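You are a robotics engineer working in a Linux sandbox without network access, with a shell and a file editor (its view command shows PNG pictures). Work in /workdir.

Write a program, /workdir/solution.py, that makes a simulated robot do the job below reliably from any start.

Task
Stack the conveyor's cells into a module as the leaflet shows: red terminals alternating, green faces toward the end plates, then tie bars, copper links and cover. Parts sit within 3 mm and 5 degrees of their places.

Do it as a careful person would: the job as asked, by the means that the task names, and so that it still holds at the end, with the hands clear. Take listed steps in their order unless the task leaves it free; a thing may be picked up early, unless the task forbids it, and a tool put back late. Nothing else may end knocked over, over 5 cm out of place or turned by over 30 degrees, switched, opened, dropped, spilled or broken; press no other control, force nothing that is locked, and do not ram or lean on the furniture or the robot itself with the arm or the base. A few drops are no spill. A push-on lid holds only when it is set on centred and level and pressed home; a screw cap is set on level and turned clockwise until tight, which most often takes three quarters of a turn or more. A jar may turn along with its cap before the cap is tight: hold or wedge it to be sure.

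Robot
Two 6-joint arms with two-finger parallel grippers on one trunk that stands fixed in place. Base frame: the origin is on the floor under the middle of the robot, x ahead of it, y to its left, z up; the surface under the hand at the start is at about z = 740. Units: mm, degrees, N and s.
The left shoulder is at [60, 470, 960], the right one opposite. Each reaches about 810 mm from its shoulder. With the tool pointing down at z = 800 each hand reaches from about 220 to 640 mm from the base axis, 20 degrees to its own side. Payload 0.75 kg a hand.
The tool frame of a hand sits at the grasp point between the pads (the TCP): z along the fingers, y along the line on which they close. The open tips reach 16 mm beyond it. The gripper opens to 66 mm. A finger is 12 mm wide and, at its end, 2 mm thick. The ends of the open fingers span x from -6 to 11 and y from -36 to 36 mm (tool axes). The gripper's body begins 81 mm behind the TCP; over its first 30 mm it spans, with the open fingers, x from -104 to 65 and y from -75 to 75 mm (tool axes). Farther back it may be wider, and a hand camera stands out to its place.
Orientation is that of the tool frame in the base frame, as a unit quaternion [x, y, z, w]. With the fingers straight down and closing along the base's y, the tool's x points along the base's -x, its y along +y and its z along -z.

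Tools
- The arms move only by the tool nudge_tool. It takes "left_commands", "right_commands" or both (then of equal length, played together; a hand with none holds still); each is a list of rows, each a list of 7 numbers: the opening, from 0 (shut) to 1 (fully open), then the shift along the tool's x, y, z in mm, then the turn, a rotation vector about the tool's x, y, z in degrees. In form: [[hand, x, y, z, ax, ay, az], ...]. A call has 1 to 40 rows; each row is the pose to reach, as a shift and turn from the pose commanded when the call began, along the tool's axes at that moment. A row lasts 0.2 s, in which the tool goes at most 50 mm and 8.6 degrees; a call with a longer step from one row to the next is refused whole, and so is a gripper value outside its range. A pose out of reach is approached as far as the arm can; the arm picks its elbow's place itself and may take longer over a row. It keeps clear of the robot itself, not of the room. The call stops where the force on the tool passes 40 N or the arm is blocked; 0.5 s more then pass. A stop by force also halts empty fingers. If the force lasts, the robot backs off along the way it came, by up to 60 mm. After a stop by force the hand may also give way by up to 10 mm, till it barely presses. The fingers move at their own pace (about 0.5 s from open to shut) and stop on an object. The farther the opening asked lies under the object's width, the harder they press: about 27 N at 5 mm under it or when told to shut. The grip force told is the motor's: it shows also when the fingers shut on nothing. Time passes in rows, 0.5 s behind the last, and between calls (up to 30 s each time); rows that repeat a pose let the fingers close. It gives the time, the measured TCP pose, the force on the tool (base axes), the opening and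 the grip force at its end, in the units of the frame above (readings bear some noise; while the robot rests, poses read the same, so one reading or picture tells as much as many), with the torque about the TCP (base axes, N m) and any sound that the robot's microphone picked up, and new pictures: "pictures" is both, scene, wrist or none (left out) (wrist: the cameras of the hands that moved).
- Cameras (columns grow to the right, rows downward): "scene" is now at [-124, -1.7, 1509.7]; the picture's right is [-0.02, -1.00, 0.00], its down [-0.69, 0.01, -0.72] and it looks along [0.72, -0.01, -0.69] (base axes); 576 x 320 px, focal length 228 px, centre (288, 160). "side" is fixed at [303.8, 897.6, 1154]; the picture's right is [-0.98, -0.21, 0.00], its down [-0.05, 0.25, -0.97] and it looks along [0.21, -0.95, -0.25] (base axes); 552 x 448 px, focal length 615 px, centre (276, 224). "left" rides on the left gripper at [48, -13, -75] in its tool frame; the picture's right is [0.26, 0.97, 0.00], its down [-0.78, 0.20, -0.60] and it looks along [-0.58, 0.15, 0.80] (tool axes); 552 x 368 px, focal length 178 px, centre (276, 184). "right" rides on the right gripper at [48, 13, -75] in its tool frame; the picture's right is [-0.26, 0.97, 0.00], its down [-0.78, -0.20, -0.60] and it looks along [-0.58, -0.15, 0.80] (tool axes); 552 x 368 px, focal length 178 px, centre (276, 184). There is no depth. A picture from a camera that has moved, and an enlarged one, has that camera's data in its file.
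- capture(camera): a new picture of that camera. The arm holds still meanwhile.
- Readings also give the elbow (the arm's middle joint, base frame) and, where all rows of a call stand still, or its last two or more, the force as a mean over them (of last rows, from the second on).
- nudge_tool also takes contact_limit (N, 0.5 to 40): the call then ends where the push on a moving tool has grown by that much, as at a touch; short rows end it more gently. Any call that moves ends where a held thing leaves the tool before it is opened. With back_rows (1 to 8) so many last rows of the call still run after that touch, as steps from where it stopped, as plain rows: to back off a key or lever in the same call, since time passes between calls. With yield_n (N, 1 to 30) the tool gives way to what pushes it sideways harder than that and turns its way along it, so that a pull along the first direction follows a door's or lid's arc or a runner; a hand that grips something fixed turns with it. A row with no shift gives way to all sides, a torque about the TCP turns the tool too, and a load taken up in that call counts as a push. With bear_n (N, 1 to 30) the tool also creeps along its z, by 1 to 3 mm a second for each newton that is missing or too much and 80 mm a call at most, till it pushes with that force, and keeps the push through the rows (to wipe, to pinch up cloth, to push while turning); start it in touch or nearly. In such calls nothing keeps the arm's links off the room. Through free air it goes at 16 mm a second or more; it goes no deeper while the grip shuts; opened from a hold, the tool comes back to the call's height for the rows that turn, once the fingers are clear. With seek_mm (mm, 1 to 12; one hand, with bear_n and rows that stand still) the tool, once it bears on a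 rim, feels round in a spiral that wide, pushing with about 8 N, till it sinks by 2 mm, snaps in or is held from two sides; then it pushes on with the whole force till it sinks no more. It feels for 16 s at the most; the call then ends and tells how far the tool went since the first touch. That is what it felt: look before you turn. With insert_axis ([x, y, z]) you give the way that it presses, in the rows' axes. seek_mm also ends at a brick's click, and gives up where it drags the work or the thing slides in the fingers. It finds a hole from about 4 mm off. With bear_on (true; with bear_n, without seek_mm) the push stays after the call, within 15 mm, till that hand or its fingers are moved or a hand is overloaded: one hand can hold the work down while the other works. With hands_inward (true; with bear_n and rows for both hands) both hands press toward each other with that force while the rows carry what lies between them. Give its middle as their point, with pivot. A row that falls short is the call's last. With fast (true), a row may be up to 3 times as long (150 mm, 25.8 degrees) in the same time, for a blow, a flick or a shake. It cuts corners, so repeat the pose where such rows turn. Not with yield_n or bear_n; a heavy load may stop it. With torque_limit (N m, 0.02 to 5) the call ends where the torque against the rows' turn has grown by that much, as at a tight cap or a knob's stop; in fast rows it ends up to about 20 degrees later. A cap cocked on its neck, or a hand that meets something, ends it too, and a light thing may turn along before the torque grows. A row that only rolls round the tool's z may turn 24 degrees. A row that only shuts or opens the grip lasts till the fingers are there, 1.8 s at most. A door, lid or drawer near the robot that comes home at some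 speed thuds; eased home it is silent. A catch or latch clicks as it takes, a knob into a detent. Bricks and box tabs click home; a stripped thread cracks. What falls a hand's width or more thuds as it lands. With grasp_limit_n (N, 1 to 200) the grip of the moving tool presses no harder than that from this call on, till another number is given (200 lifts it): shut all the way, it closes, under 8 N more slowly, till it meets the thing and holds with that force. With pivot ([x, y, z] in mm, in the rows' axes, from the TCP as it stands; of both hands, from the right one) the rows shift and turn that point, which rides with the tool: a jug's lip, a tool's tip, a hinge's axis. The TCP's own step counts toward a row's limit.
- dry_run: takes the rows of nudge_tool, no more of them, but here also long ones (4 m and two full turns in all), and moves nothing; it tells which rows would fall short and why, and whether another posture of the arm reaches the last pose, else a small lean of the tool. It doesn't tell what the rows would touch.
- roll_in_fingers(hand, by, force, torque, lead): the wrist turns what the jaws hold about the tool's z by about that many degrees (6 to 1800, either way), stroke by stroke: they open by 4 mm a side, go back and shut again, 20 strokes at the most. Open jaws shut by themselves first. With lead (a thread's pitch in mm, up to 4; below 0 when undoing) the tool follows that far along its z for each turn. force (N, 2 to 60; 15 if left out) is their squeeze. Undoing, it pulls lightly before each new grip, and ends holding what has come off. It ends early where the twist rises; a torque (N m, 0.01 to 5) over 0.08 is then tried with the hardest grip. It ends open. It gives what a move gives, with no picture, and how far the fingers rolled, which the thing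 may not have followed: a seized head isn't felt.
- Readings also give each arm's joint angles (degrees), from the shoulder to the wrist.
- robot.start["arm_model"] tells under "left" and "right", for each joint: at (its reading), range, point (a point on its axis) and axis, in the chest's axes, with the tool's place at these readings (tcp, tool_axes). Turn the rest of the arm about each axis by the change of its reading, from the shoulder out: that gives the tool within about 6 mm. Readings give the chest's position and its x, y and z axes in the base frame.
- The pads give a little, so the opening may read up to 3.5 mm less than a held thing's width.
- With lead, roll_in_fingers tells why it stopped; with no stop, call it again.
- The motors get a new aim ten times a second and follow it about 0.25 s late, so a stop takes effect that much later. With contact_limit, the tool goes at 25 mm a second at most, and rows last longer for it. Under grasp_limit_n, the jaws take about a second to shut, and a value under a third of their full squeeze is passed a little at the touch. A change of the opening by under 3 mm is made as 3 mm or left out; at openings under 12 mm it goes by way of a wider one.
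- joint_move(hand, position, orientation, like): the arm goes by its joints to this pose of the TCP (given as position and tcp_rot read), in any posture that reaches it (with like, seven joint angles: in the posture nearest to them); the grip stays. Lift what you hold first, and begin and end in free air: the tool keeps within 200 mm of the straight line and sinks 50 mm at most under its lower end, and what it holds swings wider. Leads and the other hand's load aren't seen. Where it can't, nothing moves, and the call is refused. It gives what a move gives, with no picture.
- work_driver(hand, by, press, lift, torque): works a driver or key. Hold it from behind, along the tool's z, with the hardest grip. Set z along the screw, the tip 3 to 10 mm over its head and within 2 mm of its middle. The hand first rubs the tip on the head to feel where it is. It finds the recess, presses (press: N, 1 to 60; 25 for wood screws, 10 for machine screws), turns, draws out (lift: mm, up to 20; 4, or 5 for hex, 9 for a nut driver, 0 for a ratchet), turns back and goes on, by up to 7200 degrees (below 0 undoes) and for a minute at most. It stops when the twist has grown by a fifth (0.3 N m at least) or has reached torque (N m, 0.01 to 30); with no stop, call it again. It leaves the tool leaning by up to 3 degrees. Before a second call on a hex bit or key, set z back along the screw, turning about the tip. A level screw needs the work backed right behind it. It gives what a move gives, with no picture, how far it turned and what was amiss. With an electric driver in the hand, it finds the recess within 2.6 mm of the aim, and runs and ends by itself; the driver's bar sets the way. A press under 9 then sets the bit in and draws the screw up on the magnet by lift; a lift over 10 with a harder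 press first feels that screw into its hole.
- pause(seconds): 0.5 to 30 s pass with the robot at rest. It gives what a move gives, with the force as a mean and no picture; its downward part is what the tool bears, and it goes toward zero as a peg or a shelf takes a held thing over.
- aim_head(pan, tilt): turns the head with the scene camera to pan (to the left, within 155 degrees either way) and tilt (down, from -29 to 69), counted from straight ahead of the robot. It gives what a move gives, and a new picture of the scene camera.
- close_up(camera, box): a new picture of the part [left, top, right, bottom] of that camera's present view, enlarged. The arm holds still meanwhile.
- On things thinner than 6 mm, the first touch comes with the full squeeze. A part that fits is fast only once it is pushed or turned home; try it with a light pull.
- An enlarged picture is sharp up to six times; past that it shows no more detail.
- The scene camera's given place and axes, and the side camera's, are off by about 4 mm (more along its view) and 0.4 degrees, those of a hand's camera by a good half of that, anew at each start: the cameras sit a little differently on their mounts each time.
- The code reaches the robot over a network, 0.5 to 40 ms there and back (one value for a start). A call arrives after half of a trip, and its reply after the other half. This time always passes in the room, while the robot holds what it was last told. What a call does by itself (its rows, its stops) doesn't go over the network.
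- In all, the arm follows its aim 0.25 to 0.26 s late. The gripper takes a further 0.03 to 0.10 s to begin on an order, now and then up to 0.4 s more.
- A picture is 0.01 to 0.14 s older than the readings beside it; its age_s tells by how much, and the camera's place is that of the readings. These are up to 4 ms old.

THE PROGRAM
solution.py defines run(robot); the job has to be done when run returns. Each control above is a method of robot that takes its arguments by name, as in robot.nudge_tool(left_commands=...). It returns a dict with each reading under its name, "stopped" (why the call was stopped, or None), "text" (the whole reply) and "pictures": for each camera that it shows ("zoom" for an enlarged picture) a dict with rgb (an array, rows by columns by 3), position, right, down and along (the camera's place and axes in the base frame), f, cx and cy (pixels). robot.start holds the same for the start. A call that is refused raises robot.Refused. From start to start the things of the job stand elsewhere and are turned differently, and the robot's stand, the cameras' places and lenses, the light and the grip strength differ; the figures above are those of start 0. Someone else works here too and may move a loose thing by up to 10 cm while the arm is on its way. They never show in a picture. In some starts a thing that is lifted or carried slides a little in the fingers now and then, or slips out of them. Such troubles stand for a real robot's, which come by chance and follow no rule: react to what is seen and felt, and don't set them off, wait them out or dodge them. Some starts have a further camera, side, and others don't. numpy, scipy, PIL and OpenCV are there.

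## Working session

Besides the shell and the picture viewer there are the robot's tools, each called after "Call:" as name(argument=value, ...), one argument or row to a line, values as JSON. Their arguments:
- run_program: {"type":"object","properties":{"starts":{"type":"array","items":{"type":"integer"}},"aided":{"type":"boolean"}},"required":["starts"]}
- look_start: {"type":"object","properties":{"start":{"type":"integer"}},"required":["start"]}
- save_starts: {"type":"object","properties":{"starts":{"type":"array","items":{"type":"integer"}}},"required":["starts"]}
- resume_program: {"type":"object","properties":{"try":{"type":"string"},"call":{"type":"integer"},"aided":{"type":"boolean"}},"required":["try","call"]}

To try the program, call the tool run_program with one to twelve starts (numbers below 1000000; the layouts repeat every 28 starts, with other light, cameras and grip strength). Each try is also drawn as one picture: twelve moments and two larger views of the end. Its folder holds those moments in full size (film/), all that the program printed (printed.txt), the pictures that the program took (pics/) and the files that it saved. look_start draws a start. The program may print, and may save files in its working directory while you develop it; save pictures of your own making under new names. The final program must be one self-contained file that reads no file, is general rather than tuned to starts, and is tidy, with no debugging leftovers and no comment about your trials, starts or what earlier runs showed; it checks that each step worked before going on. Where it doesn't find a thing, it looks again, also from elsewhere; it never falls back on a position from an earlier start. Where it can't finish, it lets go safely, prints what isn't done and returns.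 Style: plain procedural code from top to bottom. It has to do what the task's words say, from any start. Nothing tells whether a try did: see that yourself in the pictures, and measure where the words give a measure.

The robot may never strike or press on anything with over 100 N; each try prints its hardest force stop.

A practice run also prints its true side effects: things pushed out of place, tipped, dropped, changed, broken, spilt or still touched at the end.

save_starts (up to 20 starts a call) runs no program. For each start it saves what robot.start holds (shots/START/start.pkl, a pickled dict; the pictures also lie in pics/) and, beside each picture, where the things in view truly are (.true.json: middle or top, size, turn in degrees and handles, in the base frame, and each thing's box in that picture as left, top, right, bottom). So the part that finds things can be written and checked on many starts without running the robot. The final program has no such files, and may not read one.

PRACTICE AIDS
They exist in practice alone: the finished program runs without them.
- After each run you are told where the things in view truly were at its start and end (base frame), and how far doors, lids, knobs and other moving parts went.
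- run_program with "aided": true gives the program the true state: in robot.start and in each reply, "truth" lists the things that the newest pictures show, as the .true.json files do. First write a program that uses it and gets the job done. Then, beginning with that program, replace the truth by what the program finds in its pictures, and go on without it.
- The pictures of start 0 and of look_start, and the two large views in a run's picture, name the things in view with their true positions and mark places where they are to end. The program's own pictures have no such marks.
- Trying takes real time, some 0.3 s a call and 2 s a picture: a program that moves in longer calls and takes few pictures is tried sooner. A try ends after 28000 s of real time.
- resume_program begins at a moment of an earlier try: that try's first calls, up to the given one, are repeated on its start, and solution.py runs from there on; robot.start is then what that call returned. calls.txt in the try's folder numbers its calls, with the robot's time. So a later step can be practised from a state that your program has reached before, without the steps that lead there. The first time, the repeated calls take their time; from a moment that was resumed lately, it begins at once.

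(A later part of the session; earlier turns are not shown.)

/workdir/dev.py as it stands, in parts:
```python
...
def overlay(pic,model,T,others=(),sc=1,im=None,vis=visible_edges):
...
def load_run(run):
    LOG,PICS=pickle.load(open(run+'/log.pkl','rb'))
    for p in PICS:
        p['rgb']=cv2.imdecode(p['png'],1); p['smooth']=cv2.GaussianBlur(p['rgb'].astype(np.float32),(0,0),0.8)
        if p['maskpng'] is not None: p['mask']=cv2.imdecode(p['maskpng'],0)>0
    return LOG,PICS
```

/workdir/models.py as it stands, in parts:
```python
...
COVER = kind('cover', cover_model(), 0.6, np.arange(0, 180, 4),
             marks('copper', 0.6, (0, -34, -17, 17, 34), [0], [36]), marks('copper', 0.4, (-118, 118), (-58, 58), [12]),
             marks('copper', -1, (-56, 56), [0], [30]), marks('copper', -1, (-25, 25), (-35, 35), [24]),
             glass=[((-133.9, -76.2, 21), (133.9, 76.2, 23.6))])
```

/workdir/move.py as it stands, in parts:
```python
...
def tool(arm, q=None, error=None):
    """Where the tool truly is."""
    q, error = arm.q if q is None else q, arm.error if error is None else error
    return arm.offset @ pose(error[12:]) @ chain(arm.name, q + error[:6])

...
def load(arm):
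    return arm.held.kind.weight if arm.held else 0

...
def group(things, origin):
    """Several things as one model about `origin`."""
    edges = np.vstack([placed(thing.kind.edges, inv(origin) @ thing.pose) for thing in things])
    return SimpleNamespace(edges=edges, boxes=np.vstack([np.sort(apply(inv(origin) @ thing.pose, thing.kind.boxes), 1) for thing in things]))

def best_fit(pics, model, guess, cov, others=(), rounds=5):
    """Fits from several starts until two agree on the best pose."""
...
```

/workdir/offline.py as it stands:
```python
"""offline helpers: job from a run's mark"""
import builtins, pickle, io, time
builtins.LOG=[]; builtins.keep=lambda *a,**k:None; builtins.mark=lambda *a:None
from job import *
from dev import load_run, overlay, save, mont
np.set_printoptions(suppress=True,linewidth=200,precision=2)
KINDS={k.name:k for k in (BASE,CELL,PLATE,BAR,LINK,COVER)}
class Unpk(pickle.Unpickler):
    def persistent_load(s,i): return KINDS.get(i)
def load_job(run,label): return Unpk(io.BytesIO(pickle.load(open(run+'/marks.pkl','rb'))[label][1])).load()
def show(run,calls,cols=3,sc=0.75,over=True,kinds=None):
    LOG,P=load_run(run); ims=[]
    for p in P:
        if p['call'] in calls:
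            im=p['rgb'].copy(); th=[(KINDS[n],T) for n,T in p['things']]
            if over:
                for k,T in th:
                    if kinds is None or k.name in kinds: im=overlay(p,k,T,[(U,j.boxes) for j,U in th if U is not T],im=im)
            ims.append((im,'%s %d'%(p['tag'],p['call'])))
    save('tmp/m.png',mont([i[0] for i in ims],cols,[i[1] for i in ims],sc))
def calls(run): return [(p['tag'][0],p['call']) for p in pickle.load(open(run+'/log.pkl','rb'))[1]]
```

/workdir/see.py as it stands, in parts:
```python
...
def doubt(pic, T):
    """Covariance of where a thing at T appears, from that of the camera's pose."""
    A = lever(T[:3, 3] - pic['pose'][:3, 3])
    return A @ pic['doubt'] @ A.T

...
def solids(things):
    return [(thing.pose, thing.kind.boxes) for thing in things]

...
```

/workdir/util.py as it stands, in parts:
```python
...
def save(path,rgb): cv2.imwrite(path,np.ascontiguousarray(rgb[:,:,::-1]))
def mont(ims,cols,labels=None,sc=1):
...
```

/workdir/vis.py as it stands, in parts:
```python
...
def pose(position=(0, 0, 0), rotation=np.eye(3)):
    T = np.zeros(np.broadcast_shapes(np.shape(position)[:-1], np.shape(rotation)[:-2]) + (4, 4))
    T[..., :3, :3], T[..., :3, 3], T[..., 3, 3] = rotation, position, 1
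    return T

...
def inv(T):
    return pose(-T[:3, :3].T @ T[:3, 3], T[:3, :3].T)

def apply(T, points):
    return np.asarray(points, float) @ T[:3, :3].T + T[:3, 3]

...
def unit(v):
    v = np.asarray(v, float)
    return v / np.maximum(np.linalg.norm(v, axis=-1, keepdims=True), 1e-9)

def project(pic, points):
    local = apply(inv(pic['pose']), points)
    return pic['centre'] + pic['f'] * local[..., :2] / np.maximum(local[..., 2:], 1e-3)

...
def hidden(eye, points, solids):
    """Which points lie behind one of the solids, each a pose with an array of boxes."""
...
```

```bash
cd /workdir && for f in runs/02[679]_start*/out.txt runs/03*_start*/out.txt; do awk -v f=$f '/^== /{s=$2} /^  before/{b=$0; sub(/\] \[.*/,"]",b)} /^  entered/{ if(s=="s0"||s=="s9") print substr(f,6,11), s, b, $0}' $f; done | sed -E 's/  +/ /g; s/(\.[0-9]{2})[0-9]+$/\1/' | cut -c1-150
```

```text
026_start15 s0 before [ 0.06 0.37 2.13 -0.02 -0.37 0.07] entered [-1.14 -1.59 -6.11 -0.59 0.42 -0.06]
026_start6/ s0 before [ 1.02 -0.09 2.06 0.45 -0.29 -0.03] entered [-1.33 0.03 -3.3 0.1 0.3 -0.24]
026_start6/ s0 before [ 1.78 -0.99 2.05 0.14 -0.69 -0.06] entered [ 0.49 -1.69 -2.93 -0.07 -0.22 -0.06]
026_start6/ s0 before [-0.35 0.32 2.37 0.4 0.15 0.09] entered [-3.47 -0.36 -3.26 -0.15 0.97 0.24]
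026_start6/ s0 before [ 0.05 0.25 1.64 0.5 0.08 -0.07] entered [-1.43 -0.26 -3.34 0.17 0.54 -0.05]
026_start6/ s0 before [ 0.36 -0.21 2.06 -0.25 -0.33 0.05] entered [-1.87 0.39 -4.48 -0.68 0.37 0.19]
026_start6/ s0 before [ 0.04 1.33 0.62 0.09 -1.17 -0.14] entered [-1.49 1.01 -3.6 -0.29 -0.72 -0.47]
026_start6/ s0 before [-0.23 0.81 2.58 -0.13 -0.07 -0.11] entered [-1.9 -2.02 -5.46 -0.57 0.85 -0.33]
026_start6/ s0 before [ 1.04 0.93 3.74 -0.74 0.75 0.09] entered [-0.46 -0.91 -3.85 -1.31 1.37 0.08]
026_start6/ s0 before [ 0.09 0.2 0.96 0.21 0.03 -0.17] entered [-0.34 1.51 -4.92 -0.03 0.5 0.28]
026_start6/ s0 before [-1.65 0.31 1.14 -0.01 -0.9 -0.23] entered [-0.85 0.32 -2.03 -0.47 -0.89 0.11]
026_start6/ s0 before [ 0.93 0.96 3.1 0.03 -0.62 -0.09] entered [-0.38 0.57 -2.5 -0.48 -0.25 -0.01]
026_start6/ s0 before [-0.97 0.24 2.36 -0.85 -0.52 -0.42] entered [-1.13 0.27 -2.41 -1.31 -0.37 -0.08]
026_start6/ s0 before [ 1.4 0.39 2.54 0.16 -0.16 -0.02] entered [ 0.69 0.34 -2.46 -0.23 0.21 0.1 ]
026_start6/ s0 before [ 0.92 0.24 2.8 0.16 -0.19 -0.01] entered [ 0.1 -0.42 -2.6 -0.4 0.18 0.3 ]
026_start6/ s0 before [ 0.66 0.61 2.41 -0.2 -0.06 0.1 ] entered [-0.6 0.78 -2.48 -0.53 0.41 0.33]
026_start6/ s0 before [ 1.28 0.7 1.81 -0.04 -0.48 -0.1 ] entered [-0.67 -0.73 -3.16 -0.48 0.22 -0.1 ]
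026_start6/ s0 before [-0.06 0.88 2.11 0.25 0.07 -0.02] entered [-2.22 -0.69 -3.67 -0.31 0.77 -0.03]
026_start6/ s0 before [ 0.49 0.04 1.79 -0.24 -0.34 -0.04] entered [-1.25 0.84 -5.85 -0.34 0.34 0.18]
026_start8/ s0 before [ 1.1 -0.07 2.03 0.42 -0.1 -0.07] entered [-1.05 0.05 -3.34 0.15 0.46 -0.18]
026_start8/ s0 before [ 1.01 0.09 2.03 -0.05 -1.51 0.35] entered [-0.97 -0.25 -3.25 -0.35 -0.83 0.01]
026_start8/ s0 before [ 0.58 0.99 2.57 -0.1 -0.07 0.13] entered [-1.15 1.29 -4.26 -0.13 0.73 0.24]
026_start8/ s0 before [ 0.44 0.06 1.97 -0.46 -1.11 0.26] entered [-2.25 -1.73 -5.27 -0.93 -0.21 -0. ]
026_start8/ s0 before [-0.52 0.04 1.73 -0.18 -1.04 0.33] entered [-2.14 -0.8 -4.2 -0.47 -0.47 0.27]
026_start8/ s0 before [ 2.1 0.41 2.49 0.63 -1.45 0.24] entered [-0.22 -0.98 -5.89 0.15 -0.64 0.01]
026_start8/ s0 before [ 1.76 0.78 2.62 -0.02 -0.16 0.1 ] entered [-1.99 1.15 -2.86 -0.44 0.75 0.27]
026_start8/ s0 before [ 0.13 0.95 2.55 0.37 -1.23 0.33] entered [-2.51 -1. -6.65 -0.24 -0.23 -0.08]
026_start9/ s0 before [ 0.75 0.14 2.19 -0.11 -0.18 0.02] entered [-0.29 -0.54 -1.92 -0.34 0.28 0.09]
026_start9/ s0 before [ 1.16 -0.19 1.12 0.13 -0.35 -0.02] entered [-0.09 -0.65 -1.91 -0.11 0.11 0.07]
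026_start9/ s0 before [ 0.52 0.42 3.21 -0.07 -0.11 0.07] entered [-0.61 -0.55 -1.8 -0.31 0.45 0.02]
026_start9/ s0 before [ 1.2 -0.12 2.3 -0.02 -0.13 0.02] entered [-0.01 -0.93 -2.12 -0.27 0.32 0.2 ]
026_start9/ s0 before [ 1.28 0.52 2.45 0.14 0.05 -0.12] entered [ 1.59 0.26 -2.39 -0.1 0.29 -0.29]
026_start9/ s0 before [ 0.07 0.03 2.13 0.3 -0. -0.21] entered [-0.88 -0.99 -2.44 -0.16 0.69 -0.02]
026_start9/ s0 before [ 0.58 0.15 2.01 -0.11 0.15 -0.06] entered [ 2.01 -1.15 -2.33 -0.46 0.5 -0.29]
026_start9/ s0 before [ 1.08 0.76 2.25 0.07 0.55 -0.02] entered [-1.75 -0.77 -4.77 -0.38 1.59 -0.03]
026_start9/ s0 before [-0.36 -0.42 0.95 -0.15 -0.9 -0.33] entered [-2.86 -0.52 -7.32 -0.39 0.01 -0.16]
026_start9/ s0 before [ 2.21 0.32 1.28 0.06 -1.28 -0.1 ] entered [-2.05 -2.96 -7.13 -0.73 -0. -0.06]
026_start9/ s0 before [-1.52 -0.49 0.92 -0.62 -0.56 0.17] entered [-4.15 -2.22 -7.66 -1.08 0.47 0.21]
026_start9/ s0 before [-1.06 1. 0.83 -0.09 -0.77 0.08] entered [-3.61 -1.01 -6.41 -0.68 0.14 0.47]
026_start9/ s0 before [ 1.74 0.05 1.62 0.26 -0.5 -0.17] entered [-1.42 0.65 -6.9 -0.12 0.45 -0.15]
027_start11 s0 before [ 0.64 0.69 2.26 -0.63 -0.39 0.12] entered [-1.33 -0.81 -5.93 -1.24 0.34 0. ] -5.49
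027_start11 s9 before [ 0.75 0.15 2.19 -2.13 1.41 -0.04] entered [ 1.22 1.79 -1.95 -2.67 -1.39 0.51] -0.16
027_start11 s9 before [ 1.61 0.49 3.21 -1. 0.68 -0.09] entered [ 0.96 0.21 -2.29 -1.41 1.41 1.18] -0.45
027_start11 s9 before [ 3.06 -0.3 4.05 -1.89 1.45 -0.06] entered [10.78 -0.4 -5.27 -2.39 -3.51 -0.74] -0.70
027_start11 s9 before [-0.09 -0.15 3.05 -0.6 1. 0.12] entered [ 0.12 -0.61 0.01 -0.86 1.31 -0.01] 1.70
027_start11 s9 before [ 0.76 1.01 3.38 -0.86 0.51 -0.01] entered [ 30.44 -0.42 -7.47 -2.35 -17.35 -3.56] 14.66
027_start12 s0 before [1.25 0.23 2.18 0.02 0.02 0.22] entered [ 2.59 0.19 -2.71 -0.1 -0.65 -0.05] -1.86
027_start12 s0 before [0.41 0.01 1.58 0.06 0. 0.03] entered [ 4.3 0.2 -4.38 0.03 -2.84 0.13] -0.70
027_start12 s0 before [-0.06 0.22 1.94 0.25 0.05 0.04] entered [-1.71 -0.02 -6.64 0.16 0.76 0.05] -5.65
027_start4/ s0 before [0.93 0.41 3.29 0.05 0.18 0.12] entered [-0.68 -1.31 -5.97 -0.66 0.96 0.11] -4.73
027_start4/ s0 before [ 0.88 0.29 1.83 0.12 0.1 -0.21] entered [-0.73 -0.98 -6.3 -0.29 0.76 -0.02] -5.31
027_start4/ s0 before [ 0.72 0.18 2.09 0.12 -0.01 0.02] entered [ 0.52 -1.04 -2.89 -0.12 0.28 -0.06] -2.53
027_start4/ s0 before [ 1.66 -0.43 1.54 0.56 0.1 0.06] entered [ 0.52 -1.7 -3.34 0.14 0.46 0.23] -2.74
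027_start4/ s0 before [1.26 0.49 1.86 0.05 0.03 0.03] entered [ 0.13 -1.52 -4.77 -0.41 0.55 -0.02] -4.06
027_start5/ s0 before [ 0.2 0.26 2.54 -0. 0.21 0.03] entered [-1.95 -1.07 -7.16 -0.46 1.23 -0.08] -5.57
029_start11 s0 before [ 1.7 0.89 3.25 -0.43 -0.22 0.16] entered [-1.82 -0.49 -8.3 -0.93 1.07 0.08] -6.92
029_start11 s9 before [-0.65 -0.54 1.29 0.57 -0.24 -0. ] entered [-1.33 -0.89 -5.92 0.36 0.01 -0.25] -5.90
029_start13 s0 before [ 1.31 0.58 2.92 -0.16 -0.2 -0.05] entered [-0.35 -1.94 -8.31 -0.95 0.67 0.12] -7.42
029_start4/ s0 before [ 0.6 0.2 1.79 -0.26 0.03 -0.02] entered [ 0.01 -0.73 -9.13 -0.63 0.67 0.04] -8.25
029_start5/ s0 before [ 0.3 0.39 2.89 -0.12 0.1 -0.1 ] entered [-2.11 -0.54 -9.72 -0.46 1.25 -0.33] -8.10
029_start5/ s9 before [ 1.55 0.42 1.95 -0.26 -0.02 -0.1 ] entered [-1.14 -0.85 -6.39 -0.93 0.69 0.14] -5.49
030_start32 s0 before [ 1.25 0.46 2.69 0.21 -0.03 -0.09] entered [-1.61 -1.14 -6.63 -0.49 0.98 0.12] -5.35
030_start32 s9 before [ 0.36 -0.2 1.95 -0.06 0.15 0.36] entered [-1.62 0.98 -8.02 0.84 0.67 -0.02] -7.15
030_start39 s0 before [ 0.45 0.64 2.54 0.02 -0.19 -0.25] entered [-1.4 -1.42 -7.01 -0.87 0.75 0.21] -6.02
030_start6/ s0 before [ 2.77 0.2 2.57 0.2 -0.09 0.07] entered [-1.42 -0.39 -9.62 -0.51 0.51 -0.45] -8.96
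030_start6/ s0 before [0.21 0.48 2.82 0.32 0.24 0.12] entered [-0.52 -0.44 -8.97 -0.13 1.38 -0.29] -7.18
030_start6/ s0 before [ 0.4 0.19 1.22 0.15 -0.47 -0.36] entered [-2.85 -1.45 -6.49 -1.01 0.46 0.4 ] -5.88
030_start6/ s9 before [ 0.01 -0.27 2.47 -0.51 -0.19 0.12] entered [-0.89 1.61 -5.76 0.22 0.4 -0.09] -5.23
030_start7/ s0 before [-0.44 -0.02 1.57 0.1 0.02 -0. ] entered [-0.89 -1.04 -6.65 -0.42 0.41 0.06] -6.11
030_start7/ s9 before [ 0.19 0.13 0.8 -0.09 0.16 -0.09] entered [ -0.9 -1.11 -11.33 -0.34 0.18 -0.07] -11.09
031_start12 s0 before [ 0.03 0.17 1.64 0.08 -0.05 0.01] entered [-0.97 -0.27 -7.25 -0.05 0.41 -0.05] -6.71
031_start12 s9 before [ 0.38 0.43 1.48 0.03 -0.25 0.21] entered [ -1.88 -1.31 -10.67 -0.75 0.53 0.25] -9.98
031_start2/ s0 before [ 1.28 0.1 2.77 0.24 -0.34 -0.03] entered [-1.4 -0.51 -7.92 0.03 1.04 -0.09] -6.57
031_start2/ s9 before [ 1.48 0.72 2.52 0.11 -0.01 -0.06] entered [-0.64 -0.5 -7.66 -0.34 0.88 -0.04] -6.52
031_start20 s0 before [-0.52 0.51 1.59 0.04 0.37 -0.08] entered [-0.24 0.34 -2.2 0.17 0.88 0.24] -1.06
031_start20 s0 before [ 1.26 -0.15 2.1 -0.15 -0.31 0.11] entered [ 2.1 -0.17 -2.6 -0.16 0.11 0.5 ] -2.45
031_start20 s0 before [ 0.8 0.7 2.08 -0.27 -0.41 0.01] entered [-3.6 -0.96 -3.96 -0.55 0.77 0.14] -2.95
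031_start20 s0 before [ 0.24 0.55 1.92 0.4 -0.14 -0.08] entered [ -3.17 -1.44 -10.3 -0.03 1.04 -0.51] -8.96
031_start20 s9 before [ 1.14 0.26 2.18 -0.22 -0.38 0. ] entered [-0.29 -1.48 -5.65 -0.85 0.07 -0.66] -5.55
031_start20 s9 before [-0.43 0.26 2.28 0.03 0.19 0. ] entered [-2.72 -1.87 -6.85 -0.77 0.81 0.22] -5.79
031_start22 s0 before [ 1.55 0.16 1.27 -0. -0.2 0.13] entered [-1.91 -1.05 -8.94 -0.43 0.94 -0.01] -7.72
031_start22 s9 before [ 0.46 0.51 1.68 0.15 -0.12 -0.11] entered [ -1.95 -1.26 -14.93 -0.89 0.26 -0.01] -14.59
```

```bash
cd /workdir && awk '/^== s0/,/^== s1/' runs/030_start6/out.txt | cut -c1-150 | sed -n 40,68p; python3 - <<'E'
from offline import *
c=[c for c in calls('runs/030_start6') if 95<c[1]<175]; print(c)
E
```

```text
  before [ 2.77  0.2   2.57  0.2  -0.09  0.07] [32.58 30.35 72.7   2.73 82.47 34.39]
  sink 9.6 7.5
  module 0.84 [-0.14  0.23  0.02  0.05  0.02 -0.01] [0.13 0.62 0.48 0.13 0.17 0.11]
  held 0.92 [-6.64 -0.55 -0.05  0.01 -3.16  0.22] [0.96 0.55 0.94 0.3  0.6  0.17] 17 7.7
  entered [-1.42 -0.39 -9.62 -0.51  0.51 -0.45] -8.966317839163615
  hunt 5 [ 10.01  -1.26 -10.15   0.4   -0.13  -0.15]
  sink 14.7 3.7
  module 0.7 [ 0.63 -0.43  0.16 -0.04 -0.08  0.  ] [0.13 0.34 0.33 0.17 0.18 0.07]
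  held 0.78 [-9.16 -2.01 -2.81  0.04 -6.57  1.37] [2.2  0.67 1.65 0.31 1.44 0.31] 18 7.7
  down [-14.31  -0.57   8.48  -1.4    1.46  -1.68]
   >> 119 nudge_tool stopped in row 3 (right hand): the force on the tool passed its limit at 41 N (the readings are from after the stop); the command
STOP [ 446.81 -200.17  893.73] [34.63 32.22 75.39  1.16 80.41 35.28] 7.7
carry: stopped in row 3 (right hand): the force on the tool passed its limit at 41 N (the readings are from after the stop); the commanded pose is now
FAILED
  travel right 40.0 [[32.0, 75.0, 80.0], [29.0, 67.0, 92.0], [8.0, 99.0, 67.0], [14.0, 107.0, 52.0]] 
  held 0.73 [-8.45 -0.83  1.91  0.03 -6.21  0.41] [0.62 1.66 1.6  1.07 0.32 0.21] 32 7.7
  hunt 1 [-2.82  0.01 -0.58 -0.24  0.38 -0.07]
  sink 7.6 4.9
  set [ 3.45 -1.76 -0.36 -0.33 -0.14  0.17]
PLAN r c4 L8 q24>25 end plate [ 286.79 -124.83  740.  ]
  travel right 25.0 [[4.0, 106.0, 57.0], [4.0, 106.0, 57.0], [20.0, 92.0, 73.0], [20.0, 92.0, 73.0]] 
  sight 0.93 [ 0.12 -3.35 -0.41 -0.22  0.19  0.17]
  hunt 0 [ 0.16  0.29  0.63 -0.08  0.1   0.23]
  hunt 2 [ 0.04  0.09  0.93 -0.    0.01  0.  ]
  gap 7.7 32.6 [-0.31 -0.17 -0.89 -0.17 -0.01 -0.01]
  held 0.93 [ 0.07 -0.19 -0.38 -0.    0.43  0.11] [0.58 1.7  1.2  1.05 0.3  0.23] 1 7.7
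  travel right 23.0 [[21.0, 96.0, 68.0], [17.0, 91.0, 78.0], [19.0, 87.0, 68.0], [20.0, 88.0, 66.0]] 
  module 0.88 [-0.53 -0.71 -0.4  -0.12  0.06 -0.03] [0.16 0.24 0.44 0.14 0.16 0.06]
  held 0.92 [-0.46 -0.35 -0.75  0.17  0.15  0.05] [1.74 0.58 1.27 0.3  1.09 0.24] 1 7.7
[('r', 97), ('r', 109), ('r', 117), ('r', 121), ('r', 130), ('r', 136), ('r', 138), ('r', 147), ('r', 151), ('r', 159), ('r', 169)]
```

```bash
cd /workdir && python3 - <<'E'
from offline import *
show('runs/030_start6',[109,117,151,159,169],3,0.9,over=False)
LOG,P=pickle.load(open('runs/030_start6/log.pkl','rb'))
job=load_job('runs/030_start6','s1'); arm=job.arms[1]
n=0
for l in LOG:
    if l[1]=='right' and l[7]=='end plate':
        a,b,c=(tool(arm,l[k]) for k in (2,3,6))
        if abs(a[1,3]+207)<25 and a[2,3]<935: print(l[0],a[:3,3],'want',(b-a)[:3,3],'got',(c-a)[:3,3],'dq',l[6]-l[3],'F',l[9])
E
```

```text
hunt [ 457.6  -205.47  925.13] want [ 1.3   0.82 -2.64] got [ 2.01 -0.39 -2.31] dq [-0.15 -0.07  0.05 -0.04 -0.03 -0.16] F [-0.5, -0.4, -3.7]
hunt [ 459.6  -205.86  922.82] want [-0.66  1.06  0.08] got [-0.3   1.2   0.33] dq [ 0.01  0.11 -0.24 -0.04  0.19  0.07] F [0.3, -0.2, -4.0]
hunt [ 459.31 -204.66  923.15] want [0. 0. 0.] got [ 0.  -0.1  0.1] dq [-0.01 -0.02  0.01 -0.    0.01  0.04] F [-0.3, 0.1, -4.1]
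hunt [ 459.31 -204.76  923.25] want [0. 0. 0.] got [0. 0. 0.] dq [0.   0.   0.   0.   0.   0.06] F [2.4, 0.5, -3.5]
hunt [ 459.31 -204.76  923.25] want [0. 0. 0.] got [ 0.  -0.1 -0. ] dq [-0.01 -0.01  0.02 -0.   -0.01  0.03] F [2.7, 1.5, -3.6]
hunt [ 459.31 -204.86  923.25] want [ 0.  0. -0.] got [ 0.4  0.2 -0.1] dq [-0.02 -0.02  0.04  0.03 -0.18  0.03] F [2.8, 2.8, -4.6]
hunt [ 459.71 -204.66  923.14] want [0. 0. 0.] got [-0.1 -0.  -0. ] dq [ 0.01 -0.02  0.03  0.   -0.01  0.01] F [-0.3, 0.1, -5.0]
hunt [ 459.61 -204.66  923.14] want [0. 0. 0.] got [0.1 0.  0. ] dq [-0.01  0.02 -0.03 -0.    0.01 -0.01] F [-2.6, -0.7, -5.8]
hunt [ 459.71 -204.66  923.14] want [0. 0. 0.] got [ 0.1  -0.    0.19] dq [ 0.02 -0.06  0.06 -0.06 -0.09  0.03] F [-2.3, -1.7, -5.4]
hunt [ 459.81 -204.66  923.34] want [-0.08 -0.05 -1.15] got [ 0.8   0.2  -1.01] dq [-0.    0.   -0.05 -0.06 -0.19  0.  ] F [1.3, 1.4, -3.9]
hunt [ 460.61 -204.46  922.33] want [-1.84 -0.37  0.23] got [-2.4  -1.09  0.43] dq [-0.03 -0.05  0.05 -0.01  0.19 -0.05] F [-1.9, -1.6, -4.8]
hunt [ 458.21 -205.55  922.76] want [ 0.84  0.52 -0.11] got [ 1.5   0.9  -0.11] dq [-0.01  0.06 -0.12  0.   -0.08 -0.01] F [1.1, 1.1, -4.3]
hunt [ 459.71 -204.65  922.65] want [0. 0. 0.] got [ 0.2 -0.2  0.1] dq [ 0.    0.05 -0.1  -0.09  0.11  0.24] F [-1.1, -1.2, -4.4]
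hunt [ 459.91 -204.85  922.75] want [0. 0. 0.] got [ 0.1  -0.2  -0.01] dq [ 0.01 -0.07  0.11 -0.08 -0.13 -0.06] F [-0.2, 0.5, -4.5]
glide [ 456.01 -203.17  915.21] want [  0.37  -0.71 -27.26] got [ -5.7    3.43 -16.88] dq [ 0.67 -1.13 -0.09  0.37  1.29  0.65] F [-12.2, -4.7, 10.4]
hunt [ 450.3  -199.74  898.33] want [  7.06  -4.53 -10.82] got [ 0.01 -0.09 -0.18] dq [ 0.79 -1.19 -0.03  0.29  1.41  0.58] F [-14.9, -6.5, 8.0]
hunt [ 450.31 -199.83  898.15] want [  5.62  -2.14 -10.68] got [ 0.06  0.46 -0.27] dq [ 0.47 -1.09 -0.16  0.38  1.51  0.58] F [-13.5, -5.1, 14.7]
hunt [ 450.38 -199.37  897.89] want [  6.26  -3.41 -10.42] got [ 0.   0.1 -0.1] dq [ 0.73 -1.22  0.06  0.08  1.23  0.67] F [-12.7, -6.8, 15.9]
hunt [ 450.38 -199.27  897.79] want [  6.3   -3.7  -10.32] got [ 0.  -0.1 -0. ] dq [ 0.78 -1.2   0.02 -0.    1.28  0.74] F [-16.2, -8.5, 13.0]
hunt [ 450.38 -199.37  897.79] want [  6.28  -3.61 -10.32] got [-0.1  0.  -0.2] dq [ 0.75 -1.24  0.12  0.09  1.16  0.68] F [-13.4, -6.7, 15.6]
hunt [ 447.28 -200.27  893.93] want [10.39  1.28 -6.19] got [ 0.06  0.55 -0.47] dq [ 0.54 -0.86  0.51  0.2   2.12  1.74] F [-21.7, -11.5, 18.2]
glide [ 446.92 -200.04  893.73] want [-160.85   75.7   -12.72] got [-155.75   77.28  -11.23] dq [-0.22 -0.24  0.15 -0.56 -1.39 -0.22] F [2.1, 1.9, -5.5]
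glide [ 454.83 -219.7   931.85] want [ 1.26 14.07  0.52] got [ 1.37 15.5   1.17] dq [ 0.14 -0.09  0.04 -0.04 -0.3  -0.05] F [-0.5, -0.4, -4.1]
glide [ 456.19 -204.2   933.02] want [ -0.12  -1.46 -10.65] got [  0.91  -1.82 -10.96] dq [-0.14  0.23 -0.31  0.08  0.23  0.09] F [3.0, 1.7, -3.7]
hunt [ 457.11 -206.01  922.06] want [-0.58  0.57 -1.41] got [-0.59  0.11 -0.67] dq [-0.13 -0.23  0.23  0.23 -0.23 -0.31] F [0.8, 0.1, -4.2]
hunt [ 456.52 -205.9   921.38] want [0. 0. 0.] got [ 0.2 -0.1  0.1] dq [-0.01  0.03 -0.06 -0.02  0.06  0.34] F [-1.8, -1.5, -5.1]
hunt [ 456.72 -206.    921.48] want [0. 0. 0.] got [ 0.1 -0.   0.1] dq [ 0.02  0.04 -0.09 -0.08  0.1   0.03] F [-1.1, -0.6, -4.5]
hunt [ 456.81 -206.    921.58] want [0. 0. 0.] got [0.1 0.  0.1] dq [-0.05 -0.04  0.04  0.11 -0.08 -0.25] F [0.6, -0.5, -3.4]
hunt [ 456.92 -205.99  921.69] want [-0.07 -0.05 -1.08] got [ 0.1  0.4 -0.6] dq [-0.01 -0.08  0.04  0.09 -0.16 -0.16] F [0.8, 1.2, -3.8]
hunt [ 457.02 -205.59  921.09] want [-0.  0.  0.] got [ 0.  -0.1  0.1] dq [-0.01 -0.02  0.01  0.    0.01 -0.04] F [-0.9, -0.4, -4.9]
hunt [ 457.02 -205.69  921.19] want [0. 0. 0.] got [-0.2 -0.   0.1] dq [ 0.03 -0.02  0.02 -0.03  0.03  0.37] F [2.0, 1.4, -3.3]
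hunt [ 456.82 -205.69  921.29] want [0. 0. 0.] got [ 0.2   0.09 -0.01] dq [ 0.01 -0.03  0.05 -0.06 -0.14 -0.1 ] F [1.0, 1.4, -3.3]
glide [ 459.03 -206.39  912.73] want [ -2.4    0.17 -27.89] got [ 12.74  -2.02 -15.76] dq [-1.1  -0.51 -1.41 -0.54 -0.8  -0.39] F [12.6, 4.8, 4.6]
hunt [ 471.76 -208.41  896.96] want [-14.71   1.22 -12.14] got [ 0.61 -0.89 -1.09] dq [-1.08 -0.17 -1.76 -0.6  -0.4  -0.29] F [10.4, 2.5, 3.6]
hunt [ 472.38 -209.3   895.87] want [-15.73   3.22 -11.31] got [-0.11 -0.21  0.08] dq [-1.34 -0.45 -1.36 -0.33 -0.83 -0.61] F [10.9, 2.8, -0.2]
hunt [ 472.27 -209.52  895.96] want [-15.84   3.96 -11.39] got [-0.31  0.17  0.28] dq [-1.33 -0.58 -1.19 -0.44 -0.96 -0.31] F [11.8, 1.0, 4.1]
hunt [ 471.96 -209.34  896.23] want [-15.24   2.05 -11.38] got [ 0.23 -0.2  -0.48] dq [-1.1  -0.32 -1.45 -0.62 -0.86 -0.15] F [16.3, 7.0, 5.9]
hunt [ 472.19 -209.54  895.75] want [-15.66   3.78 -11.12] got [-0.21 -0.12 -0.02] dq [-1.35 -0.77 -0.73 -0.45 -1.61 -0.27] F [13.7, 2.6, 3.3]
glide [ 472.67 -206.87  894.93] want [-19.01   0.87  31.34] got [-24.56   0.64  21.  ] dq [0.32 0.84 0.54 0.37 0.29 0.38] F [-0.5, 0.1, -4.8]
hunt [ 448.12 -206.23  915.93] want [4.76 0.9  8.42] got [ 1.63  0.13 -0.54] dq [0.08 0.82 0.36 0.32 0.09 0.31] F [2.3, 2.1, -3.7]
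hunt [ 449.75 -206.1   915.39] want [2.55 0.58 8.79] got [-0.39 -0.12  2.18] dq [0.05 0.55 0.3  0.42 0.17 0.16] F [1.4, 0.8, -4.6]
hunt [ 449.36 -206.21  917.57] want [3.12 0.93 6.64] got [-0.91  1.19  1.19] dq [0.24 0.41 0.27 0.43 0.36 0.09] F [2.6, 1.3, -4.4]
hunt [ 448.45 -205.02  918.76] want [ 4.19 -1.08  5.37] got [ 1.34 -1.5   1.79] dq [ 0.14  0.06  0.54  0.12 -0.14  0.06] F [2.5, 1.8, -4.4]
hunt [ 449.79 -206.51  920.55] want [2.68 0.69 2.79] got [ 0.39 -0.41  0.88] dq [0.1  0.06 0.18 0.05 0.45 0.32] F [-0.4, -0.4, -4.1]
hunt [ 450.17 -206.92  921.43] want [1.94 1.66 2.68] got [0.8  0.61 1.39] dq [-0.04 -0.04  0.27  0.1   0.01 -0.1 ] F [0.9, -0.1, -3.8]
hunt [ 450.98 -206.31  922.82] want [1.13 0.97 1.57] got [-1.31  0.01 -0.09] dq [ 0.07 -0.07  0.34  0.17  0.2   0.18] F [-0.9, -1.0, -5.3]
hunt [ 449.67 -206.3   922.73] want [2.22 0.69 0.85] got [2.22 0.67 0.67] dq [ 0.01  0.08 -0.11  0.01  0.17  0.13] F [0.2, 0.9, -4.3]
hunt [ 451.89 -205.63  923.41] want [-0.75  0.24 -4.04] got [-1.62  0.02 -4.65] dq [-0.05  0.    0.04  0.34  0.13 -0.04] F [2.1, 0.8, -3.3]
hunt [ 450.27 -205.61  918.76] want [1.78 0.31 0.66] got [1.21 0.07 0.57] dq [ 0.09  0.03 -0.04 -0.16  0.27 -0.01] F [0.5, 1.3, -4.1]
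hunt [ 451.48 -205.54  919.33] want [-0.38  0.34 -0.14] got [-0.8   0.   -0.19] dq [ 0.05 -0.04  0.08 -0.12  0.07  0.12] F [-1.2, -1.7, -4.7]
hunt [ 450.68 -205.54  919.14] want [0.46 0.59 0.17] got [ 1.12  1.28 -0.11] dq [ 0.01  0.05  0.04 -0.08 -0.35  0.04] F [1.8, 2.8, -2.5]
hunt [ 451.8  -204.26  919.03] want [ 0.67 -0.6   0.26] got [ 0.3  -0.41  0.09] dq [ 0.02 -0.    0.02  0.09  0.01  0.04] F [0.3, -0.6, -3.3]
hunt [ 452.1  -204.67  919.12] want [0. 0. 0.] got [0.82 0.8  0.3 ] dq [-0.09 -0.02 -0.01  0.23 -0.38 -0.24] F [2.1, 0.6, -3.5]
hunt [ 452.92 -203.87  919.42] want [-1.07 -1.38 -0.41] got [-0.41 -1.11 -0.21] dq [ 0.05 -0.02  0.07 -0.32 -0.26  0.13] F [0.6, 0.5, -4.3]
hunt [ 452.51 -204.98  919.21] want [0. 0. 0.] got [-0.31  0.31 -0.09] dq [ 0.03  0.05 -0.08  0.1   0.13  0.02] F [-0.6, -1.3, -5.0]
hunt [ 452.2  -204.67  919.12] want [0. 0. 0.] got [ 0.1  -0.01  0.09] dq [ 0.02 -0.04  0.07 -0.11 -0.11  0.18] F [-0.5, -0.2, -4.6]
hunt [ 452.31 -204.68  919.21] want [0. 0. 0.] got [-0.9   0.81 -0.18] dq [ 0.02 -0.01 -0.    0.41  0.02 -0.6 ] F [0.2, 0.6, -3.7]
hunt [ 451.4  -203.87  919.03] want [ 1.07 -1.54  0.  ] got [ 0.79 -2.27 -0.29] dq [-0.06  0.04 -0.06  0.13  0.26 -0.02] F [0.2, -0.1, -5.7]
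hunt [ 452.19 -206.14  918.74] want [-0.48  0.44 -0.18] got [-0.   0.1 -0. ] dq [ 0.01  0.01 -0.02 -0.25  0.01  0.23] F [-0.4, -1.0, -4.5]
hunt [ 452.19 -206.04  918.74] want [-0.43  0.39 -0.16] got [-0.7   0.52 -0.18] dq [-0.06 -0.06  0.08  0.25 -0.12 -0.44] F [-0.6, -0.2, -4.8]
hunt [ 451.49 -205.52  918.56] want [ 0.33 -0.3   0.13] got [ 0.7  -0.22 -0.02] dq [ 0.06  0.09 -0.07 -0.26  0.03  0.52] F [0.1, 1.2, -3.0]
glide [ 450.36 -205.05  908.71] want [  1.93  -0.51 -30.42] got [  3.28  -0.6  -31.3 ] dq [-0.06  0.19 -0.06 -0.27 -0.26 -0.2 ] F [0.3, 0.9, -0.5]
hunt [ 453.65 -205.65  877.41] want [-0.76  0.64 -0.28] got [-0.11  0.11  0.1 ] dq [-0.01  0.02 -0.08 -0.26  0.12 -0.14] F [0.1, -0.3, -3.1]
hunt [ 453.54 -205.54  877.51] want [-0.55  0.46 -0.2 ] got [0.  0.1 0. ] dq [-0.02 -0.02  0.04 -0.22 -0.09  0.06] F [0.0, -0.8, -3.7]
hunt [ 453.54 -205.44  877.52] want [-0.51  0.43 -0.19] got [-0.1  -0.07  0.01] dq [-0.11 -0.   -0.06  0.13  0.07 -0.39] F [-0.3, -0.7, -3.6]
```

View /workdir/tmp/m.png

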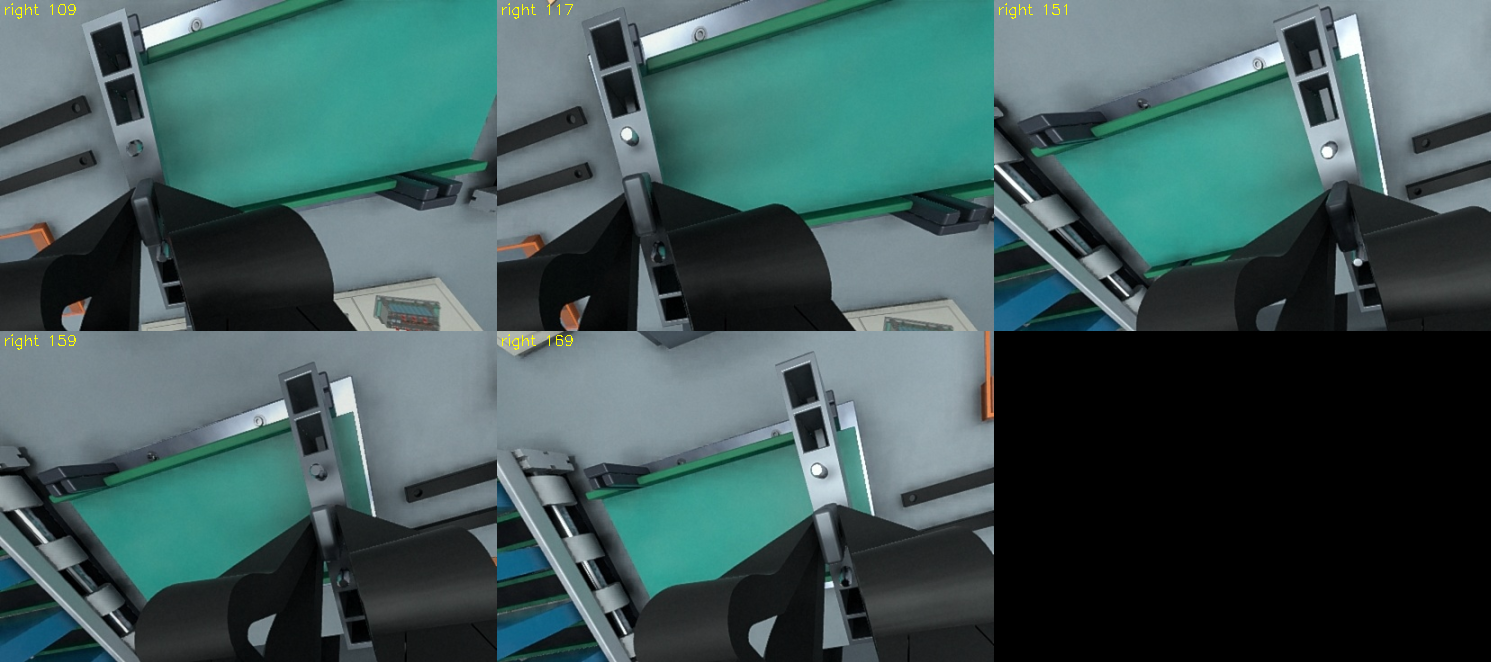

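```bash
cd /workdir && cat > a28.py <<'E'
from offline import *
out=[]
for run in ('030_start6','030_start7','031_start22','031_start12'):
    LOG,P=load_run('runs/'+run); job=load_job('runs/'+run,'s0')
    for p in P:
        if p['tag']=='scene' or p['call']>260: continue
        th=[(T,KINDS[n].boxes) for n,T in p['things'][1:]]
        for sx,sy in product((-1,1),(-1,1)):
            pt=apply(job.base.pose,[(sx*74,sy*117.2,32)]); eye=p['pose'][:3,3]; uv=project(p,pt)[0]; d=np.linalg.norm(eye-pt[0])
            v=unit(eye-pt[0])@job.base.pose[:3,:3]
            if (uv>30).all() and (uv<np.array(p['rgb'].shape[1::-1])-30).all() and not p['mask'][int(uv[1]),int(uv[0])] and not hidden(eye,pt,th)[0] and -v[0]*sx>0.3:
                out.append((p['f']/d*(-v[0]*sx)**.5,run,p['call'],cv2.resize(cv2.getRectSubPix(p['rgb'],(int(80*p['f']/d),)*2,tuple(uv)),(380,380),interpolation=cv2.INTER_CUBIC)))
out.sort(key=lambda o:-o[0]); out=out[:16:2]
save('tmp/m.png',mont([o[3] for o in out],4,['%s %d'%o[1:3] for o in out],1))
E
python3 a28.py
```

```text
(no output)
```

View /workdir/tmp/m.png

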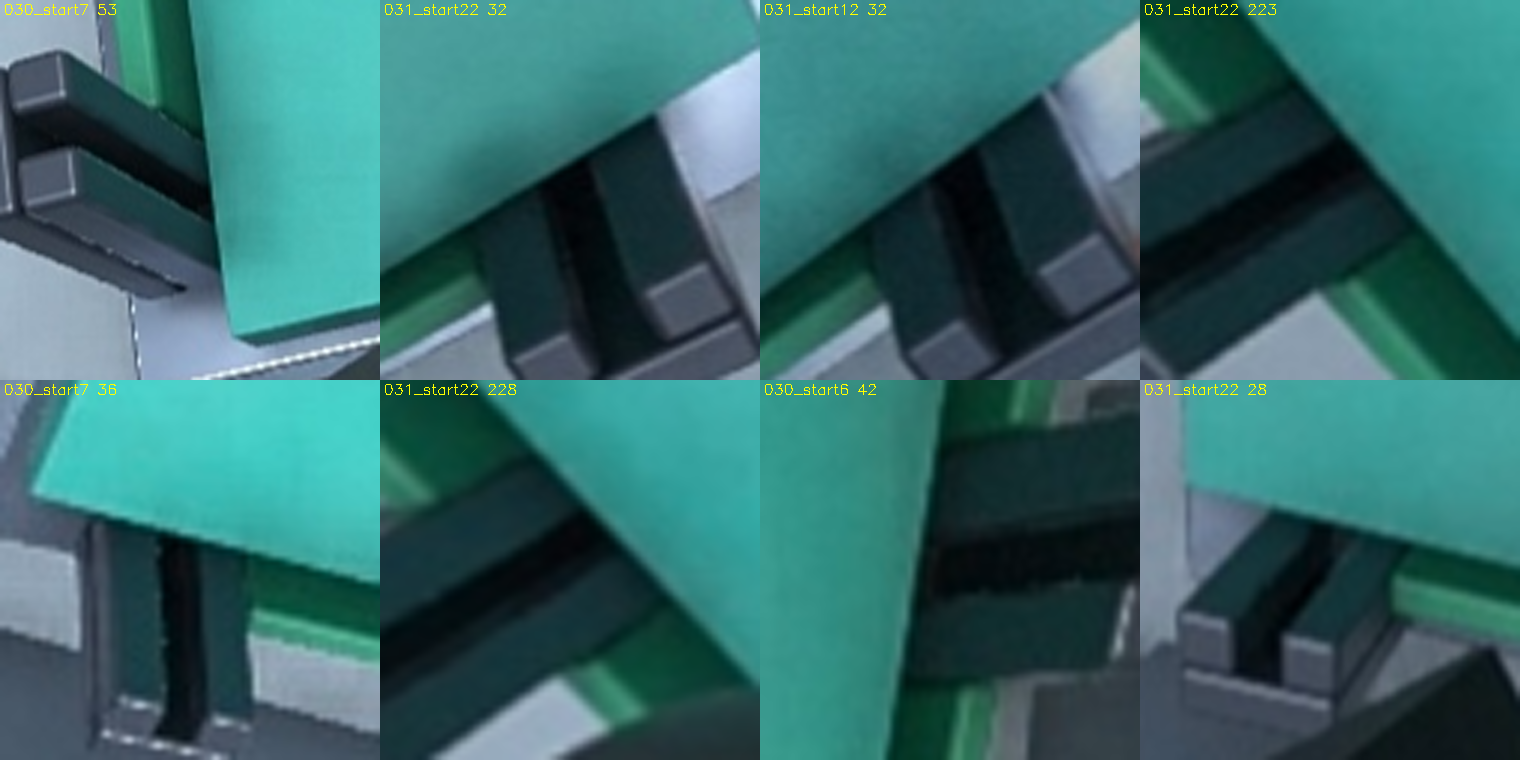

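```bash
cd /workdir && for r in 029_start5 030_start6 031_start20 031_start22 031_start12; do echo $r; awk '/^== s19/,/^== end/' runs/$r/out.txt | grep -E 'PLAN|before|entered|down|RESULT|other|carry|base' | cut -c1-110 | tail -12; done; cat > a29.py <<'E'
from offline import *
ims=[]
for run in ('029_start5','030_start6','031_start20','031_start22','031_start12'):
    LOG,P=load_run('runs/'+run); job=load_job('runs/'+run,'end'); p=P[-1]; origin=job.base.pose; fixed=[job.base]+job.stack[:-1]; c=job.stack[-1]
    T,share,_=best_fit([p],group(fixed,origin),origin,doubt(p,origin),solids([c])); p['pose']=origin@inv(T)@p['pose']
    ims.append((overlay(p,COVER,c.pose,solids(fixed),sc=1.4),run))
save('tmp/m.png',mont([i[0] for i in ims],2,[i[1] for i in ims],1))
E
python3 a29.py
```

```text
029_start5
PLAN r c4 L8 q49>27 cover [ 600.93 -544.87  740.  ]
  before [ 0.19  0.4   3.07  0.13  0.32 -0.01] [ 33.15  26.62  81.14  -5.88  77.29 -53.43]
  entered [-1.17 -1.28 -7.61 -0.67  1.3   0.01] -7.133171164427381
  down [ 0.8   1.24  0.54 -0.37  0.96 -0.07]
  down [ 0.54  0.93 -0.33 -0.24  1.05  0.03]
  base 0.77 [ 0.5  -0.59  0.25 -0.1  -0.13  0.04] [0.2  0.18 0.12 0.1  0.1  0.03]
  RESULT cover 0.61 [-0.16 -0.82 -0.63]
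    other end plate 0.59 [0.29 2.87 0.07]
    other end plate 0.79 [ 1.05 -0.09 -0.14]
030_start6
PLAN r c4 L8 q45>38 cover [ 584.22 -495.32  740.  ]
carry: the cover is no longer there
PLAN r c9 L15a11 q64>35 cover [ 684.6 -499.8  740. ]
  before [ 0.13  0.19  2.05  0.43 -0.16  0.04] [ 39.64  34.53  68.83  12.48  67.65 127.43]
  entered [-0.87 -0.92 -6.03 -0.05  0.5   0.04] -5.993004208213392
  down [ 0.71 -0.27 -0.86 -0.06  0.36 -0.1 ]
  base 0.75 [ 0.1   0.02 -0.26  0.11 -0.03 -0.04] [0.2  0.19 0.14 0.1  0.1  0.03]
  RESULT cover 0.68 [ 0.96  0.12 -0.83]
    other end plate 0.74 [ 0.25  0.26 -0.39]
    other end plate 0.67 [ 1.4   0.48 -0.38]
031_start20
  RESULT cover 0.6 [ 0.67  2.71 -0.85]
    other end plate 0.78 [-0.97  0.68 -0.11]
    other end plate 0.73 [-0.59 -0.73  0.31]
carry: the cover is off its place
PLAN r c4 L8 q27>27 cover [ 460.89 -239.05  856.42]
  before [ 0.44 -0.09  1.63  0.01  0.14 -0.11] [ 32.79  26.22  81.77  -5.66  76.92 -51.55]
  entered [ 0.36 -0.63 -5.48 -0.31  0.65  0.1 ] -5.26088490108441
  down [ 0.47  0.1  -0.4  -0.25  0.72  0.12]
  base 0.77 [-0.64 -0.4   0.51  0.08 -0.06  0.08] [0.22 0.19 0.12 0.1  0.11 0.03]
  RESULT cover 0.6 [-0.01 -2.13 -0.59]
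    other end plate 0.48 [-0.71  1.97  0.04]
    other end plate 0.85 [-0.64 -0.89 -0.45]
031_start22
  RESULT cover 0.58 [-1.05 -2.6  -0.51]
    other end plate 0.75 [0.24 1.04 0.09]
    other end plate 0.79 [-1.23 -0.4   0.28]
carry: the cover is off its place
PLAN r c4 L8 q35>35 cover [ 503.97 -245.8   856.43]
  before [ 0.51  0.61  2.48 -0.27 -0.15 -0.01] [ 30.62  34.9   66.67  -7.73  82.76 -55.19]
  entered [-1.17 -0.28 -5.93 -0.67  0.77  0.16] -5.459157596533828
  down [ 0.43  0.26  0.27 -0.84  0.48 -0.03]
  base 0.77 [-1.03  0.64  0.26  0.14  0.17  0.  ] [0.2  0.19 0.13 0.1  0.1  0.03]
  RESULT cover 0.62 [-0.63 -2.09 -0.39]
    other end plate 0.63 [ 0.16  2.53 -0.36]
    other end plate 0.81 [-1.13 -0.37  0.1 ]
031_start12
PLAN r c39 L37xa40 q65>28(-92,-418,0) cover [ 747.16 -653.4   740.  ]
PLAN r c4 L8 q28>30 cover [ 414.59 -703.85  740.  ]
  before [ 0.31  0.14  1.82 -0.02  0.18  0.18] [ 25.44  30.14  75.12  -7.57  78.69 -60.22]
  entered [-1.03 -0.85 -6.36 -0.57  1.08  0.12] -5.960570633523389
  down [-0.44 -0.18  0.3  -0.11  0.94 -0.07]
  base 0.77 [-0.06  0.16  0.42  0.01 -0.14 -0.11] [0.24 0.21 0.14 0.11 0.12 0.03]
  RESULT cover 0.68 [-0.81 -1.59 -0.81]
    other end plate 0.59 [-1.19  1.18  0.25]
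    other end plate 0.81 [ 0.08 -1.02 -0.45]
```

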